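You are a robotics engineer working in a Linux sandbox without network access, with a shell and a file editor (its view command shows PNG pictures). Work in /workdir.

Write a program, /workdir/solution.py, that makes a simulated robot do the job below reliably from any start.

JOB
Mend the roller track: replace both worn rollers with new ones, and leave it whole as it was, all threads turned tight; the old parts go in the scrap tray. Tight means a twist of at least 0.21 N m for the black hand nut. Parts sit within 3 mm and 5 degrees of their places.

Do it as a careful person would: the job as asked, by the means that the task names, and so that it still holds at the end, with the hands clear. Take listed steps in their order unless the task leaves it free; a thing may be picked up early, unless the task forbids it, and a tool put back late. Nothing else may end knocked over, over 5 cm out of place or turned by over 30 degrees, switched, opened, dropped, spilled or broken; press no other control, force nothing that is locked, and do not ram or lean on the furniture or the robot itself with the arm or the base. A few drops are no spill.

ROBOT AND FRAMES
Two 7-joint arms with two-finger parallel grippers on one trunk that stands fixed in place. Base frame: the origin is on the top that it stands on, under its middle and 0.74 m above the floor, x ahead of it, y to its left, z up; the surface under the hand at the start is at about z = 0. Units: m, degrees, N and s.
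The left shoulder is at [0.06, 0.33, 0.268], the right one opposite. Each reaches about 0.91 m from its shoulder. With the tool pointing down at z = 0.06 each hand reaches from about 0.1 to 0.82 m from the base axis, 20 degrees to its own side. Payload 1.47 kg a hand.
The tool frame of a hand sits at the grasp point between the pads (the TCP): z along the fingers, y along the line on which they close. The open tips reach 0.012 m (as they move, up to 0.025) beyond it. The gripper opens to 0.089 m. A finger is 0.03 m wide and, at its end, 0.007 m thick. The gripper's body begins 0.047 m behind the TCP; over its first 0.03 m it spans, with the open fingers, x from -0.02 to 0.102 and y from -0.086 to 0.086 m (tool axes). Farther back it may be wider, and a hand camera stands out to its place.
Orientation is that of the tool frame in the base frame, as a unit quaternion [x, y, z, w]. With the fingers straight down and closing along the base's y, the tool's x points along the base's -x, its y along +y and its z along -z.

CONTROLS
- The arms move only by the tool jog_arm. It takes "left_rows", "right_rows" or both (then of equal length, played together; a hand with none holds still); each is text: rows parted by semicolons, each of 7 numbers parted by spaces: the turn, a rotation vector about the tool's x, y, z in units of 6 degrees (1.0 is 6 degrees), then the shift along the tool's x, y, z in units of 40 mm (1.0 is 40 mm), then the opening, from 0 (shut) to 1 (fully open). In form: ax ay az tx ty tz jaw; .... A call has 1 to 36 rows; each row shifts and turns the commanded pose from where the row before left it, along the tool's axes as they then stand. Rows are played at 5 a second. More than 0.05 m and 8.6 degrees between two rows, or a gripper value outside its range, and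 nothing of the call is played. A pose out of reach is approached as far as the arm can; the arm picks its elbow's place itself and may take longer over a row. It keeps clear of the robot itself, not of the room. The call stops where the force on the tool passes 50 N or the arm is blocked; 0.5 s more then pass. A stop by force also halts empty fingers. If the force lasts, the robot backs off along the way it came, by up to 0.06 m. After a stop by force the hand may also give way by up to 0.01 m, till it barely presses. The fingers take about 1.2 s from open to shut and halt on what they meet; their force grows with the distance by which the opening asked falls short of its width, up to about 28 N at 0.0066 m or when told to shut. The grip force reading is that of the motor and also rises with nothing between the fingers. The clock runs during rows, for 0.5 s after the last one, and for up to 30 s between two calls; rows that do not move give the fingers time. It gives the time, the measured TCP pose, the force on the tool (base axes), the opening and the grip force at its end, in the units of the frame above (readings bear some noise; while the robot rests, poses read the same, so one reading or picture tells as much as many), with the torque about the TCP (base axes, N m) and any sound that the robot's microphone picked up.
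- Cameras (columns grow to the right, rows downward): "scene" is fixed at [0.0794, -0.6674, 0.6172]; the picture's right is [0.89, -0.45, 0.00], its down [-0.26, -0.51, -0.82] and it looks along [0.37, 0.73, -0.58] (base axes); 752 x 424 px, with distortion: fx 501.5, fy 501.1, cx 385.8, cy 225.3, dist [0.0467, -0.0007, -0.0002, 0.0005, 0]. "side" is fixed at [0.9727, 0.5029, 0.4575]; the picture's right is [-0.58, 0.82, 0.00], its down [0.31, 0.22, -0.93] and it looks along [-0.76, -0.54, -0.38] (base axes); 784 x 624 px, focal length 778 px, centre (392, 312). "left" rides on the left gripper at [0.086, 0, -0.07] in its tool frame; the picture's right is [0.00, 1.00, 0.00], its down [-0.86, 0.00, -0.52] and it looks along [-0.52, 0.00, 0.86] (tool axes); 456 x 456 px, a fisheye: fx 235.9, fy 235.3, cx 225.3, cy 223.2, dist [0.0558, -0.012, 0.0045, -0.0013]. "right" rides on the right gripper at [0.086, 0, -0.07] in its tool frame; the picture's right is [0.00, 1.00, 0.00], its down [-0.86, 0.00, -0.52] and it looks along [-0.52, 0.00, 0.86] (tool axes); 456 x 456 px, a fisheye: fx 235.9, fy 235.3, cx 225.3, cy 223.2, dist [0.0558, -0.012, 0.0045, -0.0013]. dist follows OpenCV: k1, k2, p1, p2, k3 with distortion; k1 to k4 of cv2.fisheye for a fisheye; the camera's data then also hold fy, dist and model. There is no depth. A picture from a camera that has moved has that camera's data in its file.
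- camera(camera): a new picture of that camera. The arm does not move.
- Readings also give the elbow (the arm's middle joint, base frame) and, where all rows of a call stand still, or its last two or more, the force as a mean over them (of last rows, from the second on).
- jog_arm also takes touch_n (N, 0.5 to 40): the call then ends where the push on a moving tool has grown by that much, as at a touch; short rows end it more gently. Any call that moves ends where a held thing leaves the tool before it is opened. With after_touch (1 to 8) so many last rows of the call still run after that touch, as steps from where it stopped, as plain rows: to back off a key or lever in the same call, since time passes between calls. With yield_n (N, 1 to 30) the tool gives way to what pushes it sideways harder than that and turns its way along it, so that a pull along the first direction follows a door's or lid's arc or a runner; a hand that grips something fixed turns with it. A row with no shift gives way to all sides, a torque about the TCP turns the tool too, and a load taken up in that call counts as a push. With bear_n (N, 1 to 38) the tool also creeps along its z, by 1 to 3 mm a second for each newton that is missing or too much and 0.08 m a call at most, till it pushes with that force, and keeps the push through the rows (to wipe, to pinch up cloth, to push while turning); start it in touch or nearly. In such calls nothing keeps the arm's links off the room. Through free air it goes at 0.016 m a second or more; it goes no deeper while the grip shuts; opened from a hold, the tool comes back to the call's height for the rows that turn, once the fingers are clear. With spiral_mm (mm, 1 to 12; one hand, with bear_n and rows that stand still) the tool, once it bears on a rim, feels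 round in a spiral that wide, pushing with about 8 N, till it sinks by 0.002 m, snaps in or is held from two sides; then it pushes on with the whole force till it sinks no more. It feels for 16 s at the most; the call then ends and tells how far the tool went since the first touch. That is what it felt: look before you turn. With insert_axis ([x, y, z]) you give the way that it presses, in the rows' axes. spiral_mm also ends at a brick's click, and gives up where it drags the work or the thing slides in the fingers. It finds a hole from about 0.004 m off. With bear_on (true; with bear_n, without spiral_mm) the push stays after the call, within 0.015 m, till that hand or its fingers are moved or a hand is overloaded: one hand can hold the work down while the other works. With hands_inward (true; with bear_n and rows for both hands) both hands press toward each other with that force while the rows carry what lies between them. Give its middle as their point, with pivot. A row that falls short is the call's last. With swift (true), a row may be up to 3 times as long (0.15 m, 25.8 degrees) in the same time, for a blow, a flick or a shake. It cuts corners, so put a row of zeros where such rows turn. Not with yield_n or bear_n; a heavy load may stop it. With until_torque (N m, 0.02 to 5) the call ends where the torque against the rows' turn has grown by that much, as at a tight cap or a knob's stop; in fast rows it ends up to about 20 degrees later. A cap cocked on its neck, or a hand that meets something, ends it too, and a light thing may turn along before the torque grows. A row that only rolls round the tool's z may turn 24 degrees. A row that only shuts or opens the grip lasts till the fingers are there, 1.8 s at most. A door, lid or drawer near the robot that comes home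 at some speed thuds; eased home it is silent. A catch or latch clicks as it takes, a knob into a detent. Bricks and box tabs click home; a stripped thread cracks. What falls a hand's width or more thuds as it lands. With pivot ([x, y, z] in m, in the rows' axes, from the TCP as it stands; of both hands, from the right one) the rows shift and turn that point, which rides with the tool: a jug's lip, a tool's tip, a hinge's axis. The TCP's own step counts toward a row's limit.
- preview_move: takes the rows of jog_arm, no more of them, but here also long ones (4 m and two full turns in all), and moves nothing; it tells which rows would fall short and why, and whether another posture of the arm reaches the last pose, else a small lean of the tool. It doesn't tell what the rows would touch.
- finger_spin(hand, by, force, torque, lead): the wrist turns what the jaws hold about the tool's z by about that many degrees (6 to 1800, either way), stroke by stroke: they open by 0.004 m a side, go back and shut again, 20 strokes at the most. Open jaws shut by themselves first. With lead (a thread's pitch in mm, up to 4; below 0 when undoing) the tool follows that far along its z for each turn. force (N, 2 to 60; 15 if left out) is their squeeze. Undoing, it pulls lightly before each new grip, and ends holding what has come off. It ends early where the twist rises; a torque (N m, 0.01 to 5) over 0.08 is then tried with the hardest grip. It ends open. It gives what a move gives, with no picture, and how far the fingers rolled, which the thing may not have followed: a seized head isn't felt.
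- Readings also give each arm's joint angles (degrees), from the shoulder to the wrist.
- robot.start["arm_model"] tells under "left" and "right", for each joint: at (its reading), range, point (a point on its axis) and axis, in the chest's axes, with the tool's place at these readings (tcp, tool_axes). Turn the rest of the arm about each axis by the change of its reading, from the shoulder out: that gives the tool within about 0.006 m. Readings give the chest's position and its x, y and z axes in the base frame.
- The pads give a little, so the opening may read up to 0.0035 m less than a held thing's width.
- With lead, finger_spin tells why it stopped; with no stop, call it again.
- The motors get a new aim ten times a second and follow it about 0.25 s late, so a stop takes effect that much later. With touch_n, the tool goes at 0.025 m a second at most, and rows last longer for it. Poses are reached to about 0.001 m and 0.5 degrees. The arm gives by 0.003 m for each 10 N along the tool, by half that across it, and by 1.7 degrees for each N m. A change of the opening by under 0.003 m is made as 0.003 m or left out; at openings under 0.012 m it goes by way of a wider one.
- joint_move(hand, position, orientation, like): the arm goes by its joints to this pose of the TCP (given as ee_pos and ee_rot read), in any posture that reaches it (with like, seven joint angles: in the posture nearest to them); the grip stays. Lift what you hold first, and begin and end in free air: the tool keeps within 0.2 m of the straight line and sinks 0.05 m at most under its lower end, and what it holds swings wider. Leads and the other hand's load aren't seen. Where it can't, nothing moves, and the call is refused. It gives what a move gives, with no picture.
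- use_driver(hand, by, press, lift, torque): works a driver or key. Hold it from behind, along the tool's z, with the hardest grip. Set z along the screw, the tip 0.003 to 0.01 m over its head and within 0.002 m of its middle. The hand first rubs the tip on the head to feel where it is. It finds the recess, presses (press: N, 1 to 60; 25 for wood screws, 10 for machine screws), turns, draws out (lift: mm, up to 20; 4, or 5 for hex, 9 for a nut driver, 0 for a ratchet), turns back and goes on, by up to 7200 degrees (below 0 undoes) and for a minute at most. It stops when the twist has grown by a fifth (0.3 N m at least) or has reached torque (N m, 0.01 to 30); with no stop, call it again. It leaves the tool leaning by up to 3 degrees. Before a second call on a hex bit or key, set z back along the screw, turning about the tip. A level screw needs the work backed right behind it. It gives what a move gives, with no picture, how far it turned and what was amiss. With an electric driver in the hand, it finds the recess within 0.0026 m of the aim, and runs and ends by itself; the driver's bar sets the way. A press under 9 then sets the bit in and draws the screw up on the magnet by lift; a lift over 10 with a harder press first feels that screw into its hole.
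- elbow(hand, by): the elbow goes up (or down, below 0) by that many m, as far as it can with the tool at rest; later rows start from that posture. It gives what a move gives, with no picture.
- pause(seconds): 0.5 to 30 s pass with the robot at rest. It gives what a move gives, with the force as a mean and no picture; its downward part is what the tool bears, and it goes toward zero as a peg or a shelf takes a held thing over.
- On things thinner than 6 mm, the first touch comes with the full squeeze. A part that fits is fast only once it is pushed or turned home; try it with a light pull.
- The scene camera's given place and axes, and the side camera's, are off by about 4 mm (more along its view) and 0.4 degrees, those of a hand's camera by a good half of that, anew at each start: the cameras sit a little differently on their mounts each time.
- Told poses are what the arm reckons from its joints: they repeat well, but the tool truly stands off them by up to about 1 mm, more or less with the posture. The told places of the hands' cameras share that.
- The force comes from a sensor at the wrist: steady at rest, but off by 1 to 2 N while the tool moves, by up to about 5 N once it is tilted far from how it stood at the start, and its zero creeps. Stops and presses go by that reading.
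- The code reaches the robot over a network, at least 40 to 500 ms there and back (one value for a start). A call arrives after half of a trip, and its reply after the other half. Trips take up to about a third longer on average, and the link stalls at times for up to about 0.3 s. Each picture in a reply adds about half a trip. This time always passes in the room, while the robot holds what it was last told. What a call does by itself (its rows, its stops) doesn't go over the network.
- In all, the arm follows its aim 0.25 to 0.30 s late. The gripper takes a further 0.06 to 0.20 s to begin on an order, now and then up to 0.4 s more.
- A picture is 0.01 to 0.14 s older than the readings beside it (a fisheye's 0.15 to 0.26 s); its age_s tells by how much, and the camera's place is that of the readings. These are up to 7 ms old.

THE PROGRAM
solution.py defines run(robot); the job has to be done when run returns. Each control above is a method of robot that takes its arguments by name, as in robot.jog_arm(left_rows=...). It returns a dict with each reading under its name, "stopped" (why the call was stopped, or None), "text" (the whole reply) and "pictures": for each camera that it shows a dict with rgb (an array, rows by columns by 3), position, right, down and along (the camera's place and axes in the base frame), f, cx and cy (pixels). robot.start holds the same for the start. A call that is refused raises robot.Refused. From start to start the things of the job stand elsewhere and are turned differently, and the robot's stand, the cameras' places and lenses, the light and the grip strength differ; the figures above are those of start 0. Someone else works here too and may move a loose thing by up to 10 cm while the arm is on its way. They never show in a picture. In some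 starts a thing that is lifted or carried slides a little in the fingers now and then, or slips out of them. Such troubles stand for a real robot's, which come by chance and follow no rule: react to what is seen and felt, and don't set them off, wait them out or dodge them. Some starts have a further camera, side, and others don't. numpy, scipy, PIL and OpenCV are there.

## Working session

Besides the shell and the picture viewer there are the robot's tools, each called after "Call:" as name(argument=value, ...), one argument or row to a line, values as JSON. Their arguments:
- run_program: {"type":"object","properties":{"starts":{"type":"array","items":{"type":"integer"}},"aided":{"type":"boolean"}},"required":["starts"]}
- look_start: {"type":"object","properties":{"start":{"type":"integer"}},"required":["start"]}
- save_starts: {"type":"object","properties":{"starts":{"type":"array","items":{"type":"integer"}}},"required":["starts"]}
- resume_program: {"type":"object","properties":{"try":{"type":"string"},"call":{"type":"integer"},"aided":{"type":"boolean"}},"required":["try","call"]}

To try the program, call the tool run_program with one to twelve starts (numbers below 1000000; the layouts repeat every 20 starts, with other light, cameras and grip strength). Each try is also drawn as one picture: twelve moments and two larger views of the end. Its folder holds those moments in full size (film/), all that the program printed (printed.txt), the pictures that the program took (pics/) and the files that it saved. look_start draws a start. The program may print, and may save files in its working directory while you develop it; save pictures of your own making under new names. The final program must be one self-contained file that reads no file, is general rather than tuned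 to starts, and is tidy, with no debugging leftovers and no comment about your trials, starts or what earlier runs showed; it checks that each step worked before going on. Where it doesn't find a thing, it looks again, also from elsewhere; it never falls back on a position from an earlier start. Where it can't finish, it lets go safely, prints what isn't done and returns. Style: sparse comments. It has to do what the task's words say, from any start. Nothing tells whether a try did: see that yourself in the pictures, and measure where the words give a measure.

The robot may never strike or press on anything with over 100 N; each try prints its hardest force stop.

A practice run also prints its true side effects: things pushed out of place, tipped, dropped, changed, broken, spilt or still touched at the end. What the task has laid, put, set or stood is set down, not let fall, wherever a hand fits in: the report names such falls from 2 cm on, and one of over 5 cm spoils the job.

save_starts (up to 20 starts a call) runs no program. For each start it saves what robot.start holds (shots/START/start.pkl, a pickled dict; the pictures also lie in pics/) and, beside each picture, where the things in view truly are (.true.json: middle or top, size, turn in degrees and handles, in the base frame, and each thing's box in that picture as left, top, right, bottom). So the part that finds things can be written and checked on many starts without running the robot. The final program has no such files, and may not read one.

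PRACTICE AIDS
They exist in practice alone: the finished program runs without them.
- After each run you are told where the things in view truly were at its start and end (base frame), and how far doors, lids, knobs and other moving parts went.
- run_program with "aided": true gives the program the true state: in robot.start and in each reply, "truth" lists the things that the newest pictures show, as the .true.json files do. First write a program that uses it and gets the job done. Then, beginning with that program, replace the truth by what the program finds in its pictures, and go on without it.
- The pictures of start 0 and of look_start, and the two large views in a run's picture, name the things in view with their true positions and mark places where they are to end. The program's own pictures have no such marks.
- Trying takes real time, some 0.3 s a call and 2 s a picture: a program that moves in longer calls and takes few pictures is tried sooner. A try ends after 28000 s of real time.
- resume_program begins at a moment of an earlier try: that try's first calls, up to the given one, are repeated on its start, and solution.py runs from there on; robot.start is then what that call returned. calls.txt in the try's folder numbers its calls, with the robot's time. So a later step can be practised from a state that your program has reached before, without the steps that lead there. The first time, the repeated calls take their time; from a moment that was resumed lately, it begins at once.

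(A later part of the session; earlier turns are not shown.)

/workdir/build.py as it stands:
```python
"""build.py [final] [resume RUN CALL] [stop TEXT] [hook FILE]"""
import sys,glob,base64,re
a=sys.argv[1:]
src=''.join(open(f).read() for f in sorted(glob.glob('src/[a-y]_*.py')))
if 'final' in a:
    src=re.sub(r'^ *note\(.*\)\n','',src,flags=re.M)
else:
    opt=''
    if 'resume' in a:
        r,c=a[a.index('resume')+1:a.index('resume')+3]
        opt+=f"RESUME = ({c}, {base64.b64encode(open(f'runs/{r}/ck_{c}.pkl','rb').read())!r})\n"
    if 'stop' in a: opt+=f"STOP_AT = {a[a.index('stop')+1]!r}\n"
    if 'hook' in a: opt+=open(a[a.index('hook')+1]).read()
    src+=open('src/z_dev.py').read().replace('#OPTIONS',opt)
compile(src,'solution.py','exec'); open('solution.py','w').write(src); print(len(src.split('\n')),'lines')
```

```bash
cd /workdir && python3 build.py final && diff old/solution_024.py solution.py; awk 'length>120' solution.py | wc -l; grep -nE "note\(|truth|open\(|pickle" solution.py; python3 -m pyflakes solution.py 2>&1 | head; cp -r src old/src_ctx6b
```

```text
1176 lines
97a98,103
> def nearest_side(pose, frame, size):
>     """The gap between a pose and a rectangle, and the frame of that side, with x leading outward."""
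>     sides = [frame @ turn(z=90 * i) @ shift(size[i % 2] / 2) for i in range(4)]
>     return max(((apply(inv(side), pose[:3, 3])[0], side) for side in sides), key=lambda near: near[0])
> 
> 
859c865,876
<     def locate(self, hand, part):
---
>     def hemmed_by(self, part, pose):
>         """The side of a thing that is too near for the hand to get at a part on the table, or None."""
>         things = [(self.track, TRACK_SIZE)]
>         if part.blocked:
>             things += [(self.cradle, CRADLE_SIZE), (self.tray, TRAY_SIZE)]
>         gap, side = min((nearest_side(pose, *thing) for thing in things), key=lambda near: near[0])
>         return side if pose[2, 3] < 0.021 and -0.012 < gap < 0.05 else None
> 
>     def hover(self, part, pose):
>         return shift(z=0.045 if self.hemmed_by(part, pose) is None else 0.08)
> 
>     def measure(self, hand, part):
864c881
<                 above = shift(z=0.045) @ self.grasp(hand, kind, pose, part.blocked)
---
>                 above = self.hover(part, pose) @ self.grasp(hand, kind, pose, part.blocked)
866c883
<                 if views and hand.lower(above, 0.005, 4.0):
---
>                 if views and hand.lower(above, 0.003, 4.0):
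883a901,908
>     def locate(self, hand, part):
>         self.measure(hand, part)
>         for _ in range(3):
>             side = self.hemmed_by(part, part.pose)
>             if side is None or not self.draw_out(hand, part, side):
>                 return
>             self.measure(hand, part)
> 
885a911,934
>     def draw_out(self, hand, part, side):
>         """Draw a part away from that side under the shut fingertips; tells whether it could be tried."""
>         length = 0.065 - apply(inv(side), part.pose[:3, 3])[0]
>         crowded = self.table.under(self.low_things(), part.kind.size[1] / 2) | (self.table.airway < 0.035)
>         for slant in (0, 1, -1):
>             away = shift(*side[:3, :2] @ (length, slant * length))
>             goal = away @ part.pose
>             if hand.strain(goal) < 0.92 and not self.table.at(crowded, apply(goal, spine(part.kind.size))).any():
>                 break
>         else:
>             return False
>         x, y, z = apply(part.pose, (0.035 if part.kind is BRIDGE else 0, 0, 0))
>         press = flat(x, y, z + part.kind.bottom + tip_reach(0), yaw_of(side))
>         if abs(hand.wrist(press)) > 160 or self.table.at(self.table.airway, apply(away @ press, (0.1, 0, 0))) < 0.02:
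>             press = press @ turn(z=180)
>         hand.jaw = 0.0
>         hand.travel(at_height(press, 0.11))
>         touched = hand.lower(shift(z=-0.01) @ press) and hand.z < press[2, 3] + 0.01
>         if touched:
>             hand.jog(hand.path(hand.aim, away @ hand.aim, 0.004), bear_n=6)
>             part.pose, part.astray = goal, True
>         hand.rise(CARRY_Z, 0.015)
>         return touched
> 
900,906c949,956
<         hand.travel(shift(z=0.035) @ grasp)
<         if hand.lower(grasp, 0.005, 4.0):
<             if hand.z > grasp[2, 3] + 0.005:
<                 part.blocked += 1
<                 if kind.round:
<                     part.pose = flat(*part.pose[:3, 3], hand.azimuth(grasp) + wrap(hand.wrist(grasp) + 50, 180))
<                 raise Trouble(f"something is in the way of the fingers at the {part.name}")
---
>         hand.travel(self.hover(part, part.pose) @ grasp)
>         touched = hand.lower(grasp, 0.0025, 4.0)
>         if hand.z > grasp[2, 3] + 0.005:
>             part.blocked += 1
>             if kind.round:
>                 part.pose = flat(*part.pose[:3, 3], hand.azimuth(grasp) + wrap(hand.wrist(grasp) + 50, 180))
>             raise Trouble(f"the fingers do not get down to the {part.name}")
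>         if touched:
0
python3.13: No module named pyflakes
```

Call:
run_program(
  starts=[110,111,112,113,114,115,116,117,118,119],
)

```text
start 110: the program ran to its end; ended at 1323 s after 368 calls; force stops 0; side effects: none; picture: runs/031_start110/film.png
truly, at the start (base frame, m): orange roller middle [0.38, 0.18, 0.046], turned -90.0 degrees; orange roller middle [0.373, 0.358, 0.025], turned -69.0 degrees; orange roller middle [0.38, 0.076, 0.046], turned -90.0 degrees; orange roller middle [0.394, 0.302, 0.025], turned -69.0 degrees; orange roller middle [0.38, -0.028, 0.046], turned -90.0 degrees; orange roller middle [0.38, -0.08, 0.046], turned -90.0 degrees; white guide rail middle [0.321, 0.05, 0.064], turned -90.0 degrees; white guide rail middle [0.439, 0.05, 0.064], turned -90.0 degrees; yellow sensor bridge middle [0.38, 0.05, 0.089], turned -90.0 degrees; black hand nut middle [0.321, 0.05, 0.094], turned -90.0 degrees; black hand nut middle [0.439, 0.05, 0.094], turned -90.0 degrees; worn roller middle [0.38, 0.128, 0.046], turned -90.0 degrees; worn roller middle [0.38, 0.024, 0.046], turned -90.0 degrees; scrap top [0.421, -0.225, 0.004], turned -107.0 degrees; scrap tray middle [0.421, -0.225, 0.018], turned -107.0 degrees; roller cradle middle [0.383, 0.33, 0.014], turned -69.0 degrees
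truly, at the end (base frame, m): orange roller middle [0.38, 0.18, 0.046], turned -90.0 degrees; orange roller middle [0.38, 0.024, 0.046], turned -90.0 degrees; orange roller middle [0.38, 0.076, 0.046], turned -90.0 degrees; orange roller middle [0.379, 0.128, 0.046], turned -90.0 degrees; orange roller middle [0.38, -0.028, 0.046], turned -90.0 degrees; orange roller middle [0.38, -0.08, 0.046], turned -90.0 degrees; white guide rail middle [0.321, 0.05, 0.064], turned -90.0 degrees; white guide rail middle [0.439, 0.05, 0.064], turned -90.0 degrees; yellow sensor bridge middle [0.38, 0.05, 0.089], turned -90.0 degrees; black hand nut middle [0.321, 0.05, 0.094], turned -113.0 degrees; black hand nut middle [0.439, 0.05, 0.094], turned -126.0 degrees; worn roller middle [0.434, -0.197, 0.018], turned -107.0 degrees; worn roller middle [0.416, -0.251, 0.018], turned -107.0 degrees; scrap top [0.421, -0.225, 0.004], turned -107.0 degrees; roller cradle middle [0.383, 0.33, 0.014], turned -69.0 degrees
The track is mended.

start 111: the program ran to its end; ended at 1327 s after 366 calls; force stops 0; side effects: none; picture: runs/031_start111/film.png
truly, at the start (base frame, m): orange roller middle [0.28, 0.13, 0.046], turned -90.0 degrees; orange roller middle [0.346, 0.325, 0.025], turned -121.0 degrees; orange roller middle [0.28, 0.026, 0.046], turned -90.0 degrees; orange roller middle [0.315, 0.273, 0.025], turned -121.0 degrees; orange roller middle [0.28, -0.078, 0.046], turned -90.0 degrees; orange roller middle [0.28, -0.13, 0.046], turned -90.0 degrees; white guide rail middle [0.221, 0.0, 0.064], turned -90.0 degrees; white guide rail middle [0.339, 0.0, 0.064], turned -90.0 degrees; yellow sensor bridge middle [0.28, 0.0, 0.089], turned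 -90.0 degrees; black hand nut middle [0.221, 0.0, 0.094], turned -90.0 degrees; black hand nut middle [0.339, 0.0, 0.094], turned -90.0 degrees; worn roller middle [0.28, 0.078, 0.046], turned -90.0 degrees; worn roller middle [0.28, -0.026, 0.046], turned -90.0 degrees; scrap top [0.274, -0.339, 0.004], turned -96.0 degrees; leaflet middle [0.553, 0.006, 0.133], turned -92.0 degrees; scrap tray middle [0.274, -0.339, 0.018], turned -96.0 degrees
truly, at the end (base frame, m): orange roller middle [0.28, 0.13, 0.046], turned -90.0 degrees; orange roller middle [0.281, 0.078, 0.046], turned -90.0 degrees; orange roller middle [0.28, 0.026, 0.046], turned -90.0 degrees; orange roller middle [0.28, -0.026, 0.046], turned -90.0 degrees; orange roller middle [0.28, -0.078, 0.046], turned -90.0 degrees; orange roller middle [0.28, -0.13, 0.046], turned -90.0 degrees; white guide rail middle [0.221, -0.001, 0.064], turned -90.0 degrees; white guide rail middle [0.339, 0.0, 0.064], turned -90.0 degrees; yellow sensor bridge middle [0.281, 0.001, 0.089], turned -90.0 degrees; black hand nut middle [0.221, 0.0, 0.094], turned -124.0 degrees; black hand nut middle [0.339, 0.0, 0.094], turned -129.0 degrees; worn roller middle [0.27, -0.367, 0.018], turned -96.0 degrees; worn roller middle [0.276, -0.312, 0.018], turned -96.0 degrees; scrap top [0.274, -0.339, 0.004], turned -96.0 degrees; circlip carton middle [0.6, -0.635, 0.045], turned -98.0 degrees; scrap tray middle [0.274, -0.339, 0.018], turned -96.0 degrees
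The track is mended.

start 112: the program ran to its end; ended at 1433 s after 381 calls; force stops 0; side effects: none; picture: runs/031_start112/film.png
truly, at the start (base frame, m): orange roller middle [0.28, 0.23, 0.046], turned -90.0 degrees; orange roller middle [0.219, 0.429, 0.025], turned -71.0 degrees; orange roller middle [0.28, 0.126, 0.046], turned -90.0 degrees; orange roller middle [0.239, 0.373, 0.025], turned -71.0 degrees; orange roller middle [0.28, 0.022, 0.046], turned -90.0 degrees; orange roller middle [0.28, -0.03, 0.046], turned -90.0 degrees; white guide rail middle [0.221, 0.1, 0.064], turned -90.0 degrees; white guide rail middle [0.339, 0.1, 0.064], turned -90.0 degrees; yellow sensor bridge middle [0.28, 0.1, 0.089], turned -90.0 degrees; black hand nut middle [0.221, 0.1, 0.094], turned -90.0 degrees; black hand nut middle [0.339, 0.1, 0.094], turned -90.0 degrees; worn roller middle [0.28, 0.178, 0.046], turned -90.0 degrees; worn roller middle [0.28, 0.074, 0.046], turned -90.0 degrees; scrap top [0.21, -0.178, 0.004], turned -110.0 degrees; leaflet middle [0.486, 0.175, 0.133], turned -88.0 degrees; roller cradle middle [0.229, 0.401, 0.014], turned -71.0 degrees
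truly, at the end (base frame, m): orange roller middle [0.28, 0.23, 0.046], turned -90.0 degrees; orange roller middle [0.28, 0.074, 0.046], turned -90.0 degrees; orange roller middle [0.28, 0.126, 0.046], turned -90.0 degrees; orange roller middle [0.281, 0.178, 0.046], turned -90.0 degrees; orange roller middle [0.28, 0.022, 0.046], turned -90.0 degrees; orange roller middle [0.28, -0.03, 0.046], turned -90.0 degrees; white guide rail middle [0.221, 0.1, 0.064], turned -90.0 degrees; white guide rail middle [0.338, 0.099, 0.064], turned -90.0 degrees; yellow sensor bridge middle [0.28, 0.101, 0.089], turned -90.0 degrees; black hand nut middle [0.221, 0.1, 0.094], turned -129.0 degrees; black hand nut middle [0.339, 0.1, 0.094], turned -139.0 degrees; worn roller middle [0.2, -0.206, 0.018], turned -110.0 degrees; worn roller middle [0.219, -0.152, 0.018], turned -110.0 degrees; scrap top [0.21, -0.178, 0.004], turned -110.0 degrees; roller cradle middle [0.229, 0.401, 0.014], turned -71.0 degrees; circlip carton middle [0.6, -0.535, 0.045], turned -98.0 degrees
While trying to fit the far rail: the fingers do not get down to the far rail
The track is mended.

start 113: the program ran to its end; ended at 1524 s after 437 calls; force stops 0; side effects: none; picture: runs/031_start113/film.png
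truly, at the start (base frame, m): orange roller middle [0.28, 0.13, 0.046], turned -90.0 degrees; orange roller middle [0.232, 0.331, 0.025], turned -106.0 degrees; orange roller middle [0.28, 0.026, 0.046], turned -90.0 degrees; orange roller middle [0.215, 0.273, 0.025], turned -106.0 degrees; orange roller middle [0.28, -0.078, 0.046], turned -90.0 degrees; orange roller middle [0.28, -0.13, 0.046], turned -90.0 degrees; white guide rail middle [0.221, 0.0, 0.064], turned -90.0 degrees; white guide rail middle [0.339, 0.0, 0.064], turned -90.0 degrees; yellow sensor bridge middle [0.28, 0.0, 0.089], turned -90.0 degrees; black hand nut middle [0.221, 0.0, 0.094], turned -90.0 degrees; black hand nut middle [0.339, 0.0, 0.094], turned -90.0 degrees; worn roller middle [0.28, 0.078, 0.046], turned -90.0 degrees; worn roller middle [0.28, -0.026, 0.046], turned -90.0 degrees; scrap top [0.318, -0.326, 0.004], turned -71.0 degrees; leaflet middle [0.57, 0.049, 0.133], turned -86.0 degrees; scrap tray middle [0.318, -0.326, 0.018], turned -71.0 degrees
truly, at the end (base frame, m): orange roller middle [0.28, 0.13, 0.046], turned -90.0 degrees; orange roller middle [0.28, 0.078, 0.046], turned -90.0 degrees; orange roller middle [0.28, 0.026, 0.046], turned -90.0 degrees; orange roller middle [0.281, -0.026, 0.046], turned -90.0 degrees; orange roller middle [0.28, -0.078, 0.046], turned -90.0 degrees; orange roller middle [0.28, -0.13, 0.046], turned -90.0 degrees; white guide rail middle [0.221, 0.0, 0.064], turned -90.0 degrees; white guide rail middle [0.339, 0.0, 0.064], turned -90.0 degrees; yellow sensor bridge middle [0.281, 0.0, 0.089], turned -90.0 degrees; black hand nut middle [0.221, 0.0, 0.094], turned -141.0 degrees; black hand nut middle [0.339, 0.0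, 0.094], turned -126.0 degrees; worn roller middle [0.326, -0.354, 0.018], turned -71.0 degrees; worn roller middle [0.307, -0.301, 0.018], turned -71.0 degrees; scrap top [0.318, -0.326, 0.004], turned -71.0 degrees; circlip carton middle [0.6, -0.635, 0.045], turned -98.0 degrees; scrap tray middle [0.318, -0.326, 0.018], turned -71.0 degrees
While trying to take off the bridge: the bridge has slipped out of the fingers
While trying to fit the far rail: the far rail has slipped out of the fingers
While trying to fit the far rail: the far rail has slipped out of the fingers
The track is mended.

start 114: the program ran to its end; ended at 1367 s after 361 calls; force stops 0; side effects: none; picture: runs/031_start114/film.png
truly, at the start (base frame, m): orange roller middle [0.38, 0.23, 0.046], turned -90.0 degrees; orange roller middle [0.296, 0.419, 0.025], turned -103.0 degrees; orange roller middle [0.38, 0.126, 0.046], turned -90.0 degrees; orange roller middle [0.283, 0.36, 0.025], turned -103.0 degrees; orange roller middle [0.38, 0.022, 0.046], turned -90.0 degrees; orange roller middle [0.38, -0.03, 0.046], turned -90.0 degrees; white guide rail middle [0.321, 0.1, 0.064], turned -90.0 degrees; white guide rail middle [0.439, 0.1, 0.064], turned -90.0 degrees; yellow sensor bridge middle [0.38, 0.1, 0.089], turned -90.0 degrees; black hand nut middle [0.321, 0.1, 0.094], turned -90.0 degrees; black hand nut middle [0.439, 0.1, 0.094], turned -90.0 degrees; worn roller middle [0.38, 0.178, 0.046], turned -90.0 degrees; worn roller middle [0.38, 0.074, 0.046], turned -90.0 degrees; scrap top [0.294, -0.191, 0.004], turned -89.0 degrees; scrap tray middle [0.294, -0.191, 0.018], turned -89.0 degrees; leaflet middle [0.601, 0.157, 0.133], turned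 -90.0 degrees
truly, at the end (base frame, m): orange roller middle [0.38, 0.23, 0.046], turned -90.0 degrees; orange roller middle [0.38, 0.178, 0.046], turned -90.0 degrees; orange roller middle [0.38, 0.126, 0.046], turned -90.0 degrees; orange roller middle [0.381, 0.074, 0.046], turned -90.0 degrees; orange roller middle [0.38, 0.022, 0.046], turned -90.0 degrees; orange roller middle [0.38, -0.03, 0.046], turned -90.0 degrees; white guide rail middle [0.321, 0.1, 0.064], turned -90.0 degrees; white guide rail middle [0.439, 0.1, 0.064], turned -90.0 degrees; yellow sensor bridge middle [0.381, 0.1, 0.089], turned -90.0 degrees; black hand nut middle [0.321, 0.1, 0.094], turned -124.0 degrees; black hand nut middle [0.439, 0.1, 0.094], turned -121.0 degrees; worn roller middle [0.295, -0.164, 0.018], turned -89.0 degrees; worn roller middle [0.295, -0.22, 0.018], turned -89.0 degrees; scrap top [0.294, -0.191, 0.004], turned -89.0 degrees; roller cradle middle [0.29, 0.39, 0.014], turned -103.0 degrees
The track is mended.

start 115: the program ran to its end; ended at 1338 s after 352 calls; force stops 0; side effects: none; picture: runs/031_start115/film.png
truly, at the start (base frame, m): orange roller middle [0.43, 0.33, 0.046], turned -90.0 degrees; orange roller middle [0.446, 0.547, 0.025], turned -85.0 degrees; orange roller middle [0.43, 0.226, 0.046], turned -90.0 degrees; orange roller middle [0.451, 0.488, 0.025], turned -85.0 degrees; orange roller middle [0.43, 0.122, 0.046], turned -90.0 degrees; orange roller middle [0.43, 0.07, 0.046], turned -90.0 degrees; white guide rail middle [0.371, 0.2, 0.064], turned -90.0 degrees; white guide rail middle [0.489, 0.2, 0.064], turned -90.0 degrees; yellow sensor bridge middle [0.43, 0.2, 0.089], turned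 -90.0 degrees; black hand nut middle [0.371, 0.2, 0.094], turned -90.0 degrees; black hand nut middle [0.489, 0.2, 0.094], turned -90.0 degrees; worn roller middle [0.43, 0.278, 0.046], turned -90.0 degrees; worn roller middle [0.43, 0.174, 0.046], turned -90.0 degrees; scrap top [0.439, -0.084, 0.004], turned -92.0 degrees; leaflet middle [0.712, 0.121, 0.133], turned -86.0 degrees; scrap tray middle [0.439, -0.084, 0.018], turned -92.0 degrees
truly, at the end (base frame, m): orange roller middle [0.43, 0.33, 0.046], turned -90.0 degrees; orange roller middle [0.431, 0.278, 0.046], turned -90.0 degrees; orange roller middle [0.43, 0.226, 0.046], turned -90.0 degrees; orange roller middle [0.431, 0.174, 0.046], turned -90.0 degrees; orange roller middle [0.43, 0.122, 0.046], turned -90.0 degrees; orange roller middle [0.43, 0.07, 0.046], turned -90.0 degrees; white guide rail middle [0.371, 0.2, 0.064], turned -90.0 degrees; white guide rail middle [0.489, 0.2, 0.064], turned -90.0 degrees; yellow sensor bridge middle [0.43, 0.2, 0.089], turned -90.0 degrees; black hand nut middle [0.371, 0.2, 0.094], turned -140.0 degrees; black hand nut middle [0.489, 0.2, 0.094], turned -123.0 degrees; worn roller middle [0.44, -0.056, 0.018], turned -93.0 degrees; worn roller middle [0.437, -0.113, 0.018], turned -93.0 degrees; scrap top [0.439, -0.084, 0.004], turned -92.0 degrees; roller cradle middle [0.448, 0.518, 0.014], turned -85.0 degrees
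The track is mended.

start 116: the program ran to its end; ended at 1385 s after 352 calls; force stops 0; side effects: none; picture: runs/031_start116/film.png
truly, at the start (base frame, m): orange roller middle [0.28, 0.23, 0.046], turned -90.0 degrees; orange roller middle [0.369, 0.405, 0.025], turned -82.0 degrees; orange roller middle [0.28, 0.126, 0.046], turned -90.0 degrees; orange roller middle [0.377, 0.345, 0.025], turned -82.0 degrees; orange roller middle [0.28, 0.022, 0.046], turned -90.0 degrees; orange roller middle [0.28, -0.03, 0.046], turned -90.0 degrees; white guide rail middle [0.221, 0.1, 0.064], turned -90.0 degrees; white guide rail middle [0.339, 0.1, 0.064], turned -90.0 degrees; yellow sensor bridge middle [0.28, 0.1, 0.089], turned -90.0 degrees; black hand nut middle [0.221, 0.1, 0.094], turned -90.0 degrees; black hand nut middle [0.339, 0.1, 0.094], turned -90.0 degrees; worn roller middle [0.28, 0.178, 0.046], turned -90.0 degrees; worn roller middle [0.28, 0.074, 0.046], turned -90.0 degrees; scrap top [0.28, -0.167, 0.004], turned -76.0 degrees; roller cradle middle [0.373, 0.375, 0.014], turned -82.0 degrees; leaflet middle [0.529, 0.027, 0.133], turned -90.0 degrees
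truly, at the end (base frame, m): orange roller middle [0.28, 0.23, 0.046], turned -90.0 degrees; orange roller middle [0.28, 0.074, 0.046], turned -90.0 degrees; orange roller middle [0.28, 0.126, 0.046], turned -90.0 degrees; orange roller middle [0.281, 0.178, 0.046], turned -90.0 degrees; orange roller middle [0.28, 0.022, 0.046], turned -90.0 degrees; orange roller middle [0.28, -0.03, 0.046], turned -90.0 degrees; white guide rail middle [0.221, 0.1, 0.064], turned -90.0 degrees; white guide rail middle [0.34, 0.1, 0.064], turned -90.0 degrees; yellow sensor bridge middle [0.28, 0.101, 0.089], turned -90.0 degrees; black hand nut middle [0.221, 0.1, 0.094], turned -119.0 degrees; black hand nut middle [0.339, 0.1, 0.094], turned -113.0 degrees; worn roller middle [0.275, -0.139, 0.018], turned -76.0 degrees; worn roller middle [0.287, -0.193, 0.018], turned -76.0 degrees; scrap top [0.28, -0.167, 0.004], turned -76.0 degrees; roller cradle middle [0.373, 0.375, 0.014], turned -82.0 degrees; circlip carton middle [0.6, -0.535, 0.045], turned -98.0 degrees
The track is mended.

start 117: the program ran to its end; ended at 1449 s after 363 calls; force stops 0; side effects: none; picture: runs/031_start117/film.png
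truly, at the start (base frame, m): orange roller middle [0.38, 0.23, 0.046], turned -90.0 degrees; orange roller middle [0.373, 0.421, 0.025], turned -101.0 degrees; orange roller middle [0.38, 0.126, 0.046], turned -90.0 degrees; orange roller middle [0.362, 0.362, 0.025], turned -101.0 degrees; orange roller middle [0.38, 0.022, 0.046], turned -90.0 degrees; orange roller middle [0.38, -0.03, 0.046], turned -90.0 degrees; white guide rail middle [0.321, 0.1, 0.064], turned -90.0 degrees; white guide rail middle [0.439, 0.1, 0.064], turned -90.0 degrees; yellow sensor bridge middle [0.38, 0.1, 0.089], turned -90.0 degrees; black hand nut middle [0.321, 0.1, 0.094], turned -90.0 degrees; black hand nut middle [0.439, 0.1, 0.094], turned -90.0 degrees; worn roller middle [0.38, 0.178, 0.046], turned -90.0 degrees; worn roller middle [0.38, 0.074, 0.046], turned -90.0 degrees; scrap top [0.415, -0.202, 0.004], turned -92.0 degrees; roller cradle middle [0.368, 0.391, 0.014], turned -101.0 degrees; scrap tray middle [0.415, -0.202, 0.018], turned -92.0 degrees
truly, at the end (base frame, m): orange roller middle [0.38, 0.23, 0.046], turned -90.0 degrees; orange roller middle [0.38, 0.074, 0.046], turned -90.0 degrees; orange roller middle [0.38, 0.126, 0.046], turned -90.0 degrees; orange roller middle [0.381, 0.178, 0.046], turned -90.0 degrees; orange roller middle [0.38, 0.022, 0.046], turned -90.0 degrees; orange roller middle [0.38, -0.03, 0.046], turned -90.0 degrees; white guide rail middle [0.321, 0.099, 0.064], turned -90.0 degrees; white guide rail middle [0.439, 0.1, 0.064], turned -90.0 degrees; yellow sensor bridge middle [0.381, 0.1, 0.089], turned -90.0 degrees; black hand nut middle [0.321, 0.1, 0.094], turned -113.0 degrees; black hand nut middle [0.439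, 0.1, 0.094], turned -134.0 degrees; worn roller middle [0.416, -0.172, 0.018], turned -93.0 degrees; worn roller middle [0.414, -0.229, 0.018], turned -92.0 degrees; scrap top [0.415, -0.202, 0.004], turned -92.0 degrees; roller cradle middle [0.368, 0.391, 0.014], turned -101.0 degrees
The track is mended.

start 118: the program ran to its end; ended at 1359 s after 369 calls; force stops 0; side effects: none; picture: runs/031_start118/film.png
truly, at the start (base frame, m): orange roller middle [0.43, 0.18, 0.046], turned -90.0 degrees; orange roller middle [0.453, 0.319, 0.025], turned -97.0 degrees; orange roller middle [0.43, 0.076, 0.046], turned -90.0 degrees; orange roller middle [0.445, 0.259, 0.025], turned -97.0 degrees; orange roller middle [0.43, -0.028, 0.046], turned -90.0 degrees; orange roller middle [0.43, -0.08, 0.046], turned -90.0 degrees; white guide rail middle [0.371, 0.05, 0.064], turned -90.0 degrees; white guide rail middle [0.489, 0.05, 0.064], turned -90.0 degrees; yellow sensor bridge middle [0.43, 0.05, 0.089], turned -90.0 degrees; black hand nut middle [0.371, 0.05, 0.094], turned -90.0 degrees; black hand nut middle [0.489, 0.05, 0.094], turned -90.0 degrees; worn roller middle [0.43, 0.128, 0.046], turned -90.0 degrees; worn roller middle [0.43, 0.024, 0.046], turned -90.0 degrees; scrap top [0.396, -0.282, 0.004], turned -127.0 degrees; scrap tray middle [0.396, -0.282, 0.018], turned -127.0 degrees; roller cradle middle [0.449, 0.289, 0.014], turned -97.0 degrees
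truly, at the end (base frame, m): orange roller middle [0.43, 0.18, 0.046], turned -90.0 degrees; orange roller middle [0.43, 0.024, 0.046], turned -90.0 degrees; orange roller middle [0.43, 0.076, 0.046], turned -90.0 degrees; orange roller middle [0.43, 0.128, 0.046], turned -90.0 degrees; orange roller middle [0.43, -0.028, 0.046], turned -90.0 degrees; orange roller middle [0.43, -0.08, 0.046], turned -90.0 degrees; white guide rail middle [0.371, 0.05, 0.064], turned -90.0 degrees; white guide rail middle [0.489, 0.05, 0.064], turned -90.0 degrees; yellow sensor bridge middle [0.431, 0.05, 0.089], turned -90.0 degrees; black hand nut middle [0.371, 0.05, 0.094], turned -121.0 degrees; black hand nut middle [0.489, 0.05, 0.094], turned -113.0 degrees; worn roller middle [0.377, -0.303, 0.018], turned -128.0 degrees; worn roller middle [0.412, -0.259, 0.018], turned -128.0 degrees; scrap top [0.396, -0.282, 0.004], turned -127.0 degrees
The track is mended.

start 119: the program ran to its end; ended at 1300 s after 363 calls; force stops 0; side effects: none; picture: runs/031_start119/film.png
truly, at the start (base frame, m): orange roller middle [0.38, 0.18, 0.046], turned -90.0 degrees; orange roller middle [0.356, 0.348, 0.025], turned -70.0 degrees; orange roller middle [0.38, 0.076, 0.046], turned -90.0 degrees; orange roller middle [0.376, 0.291, 0.025], turned -70.0 degrees; orange roller middle [0.38, -0.028, 0.046], turned -90.0 degrees; orange roller middle [0.38, -0.08, 0.046], turned -90.0 degrees; white guide rail middle [0.321, 0.05, 0.064], turned -90.0 degrees; white guide rail middle [0.439, 0.05, 0.064], turned -90.0 degrees; yellow sensor bridge middle [0.38, 0.05, 0.089], turned -90.0 degrees; black hand nut middle [0.321, 0.05, 0.094], turned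 -90.0 degrees; black hand nut middle [0.439, 0.05, 0.094], turned -90.0 degrees; worn roller middle [0.38, 0.128, 0.046], turned -90.0 degrees; worn roller middle [0.38, 0.024, 0.046], turned -90.0 degrees; scrap top [0.337, -0.264, 0.004], turned -58.0 degrees; leaflet middle [0.598, 0.162, 0.133], turned -87.0 degrees; roller cradle middle [0.366, 0.319, 0.014], turned -70.0 degrees
truly, at the end (base frame, m): orange roller middle [0.38, 0.18, 0.046], turned -90.0 degrees; orange roller middle [0.38, 0.024, 0.046], turned -90.0 degrees; orange roller middle [0.38, 0.076, 0.046], turned -90.0 degrees; orange roller middle [0.38, 0.128, 0.046], turned -90.0 degrees; orange roller middle [0.38, -0.028, 0.046], turned -90.0 degrees; orange roller middle [0.38, -0.08, 0.046], turned -90.0 degrees; white guide rail middle [0.321, 0.049, 0.064], turned -90.0 degrees; white guide rail middle [0.439, 0.049, 0.064], turned -90.0 degrees; yellow sensor bridge middle [0.38, 0.049, 0.089], turned -90.0 degrees; black hand nut middle [0.321, 0.05, 0.094], turned -126.0 degrees; black hand nut middle [0.439, 0.05, 0.094], turned -127.0 degrees; worn roller middle [0.325, -0.238, 0.018], turned -58.0 degrees; worn roller middle [0.354, -0.285, 0.018], turned -58.0 degrees; scrap top [0.337, -0.264, 0.004], turned -58.0 degrees
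The track is mended.
```

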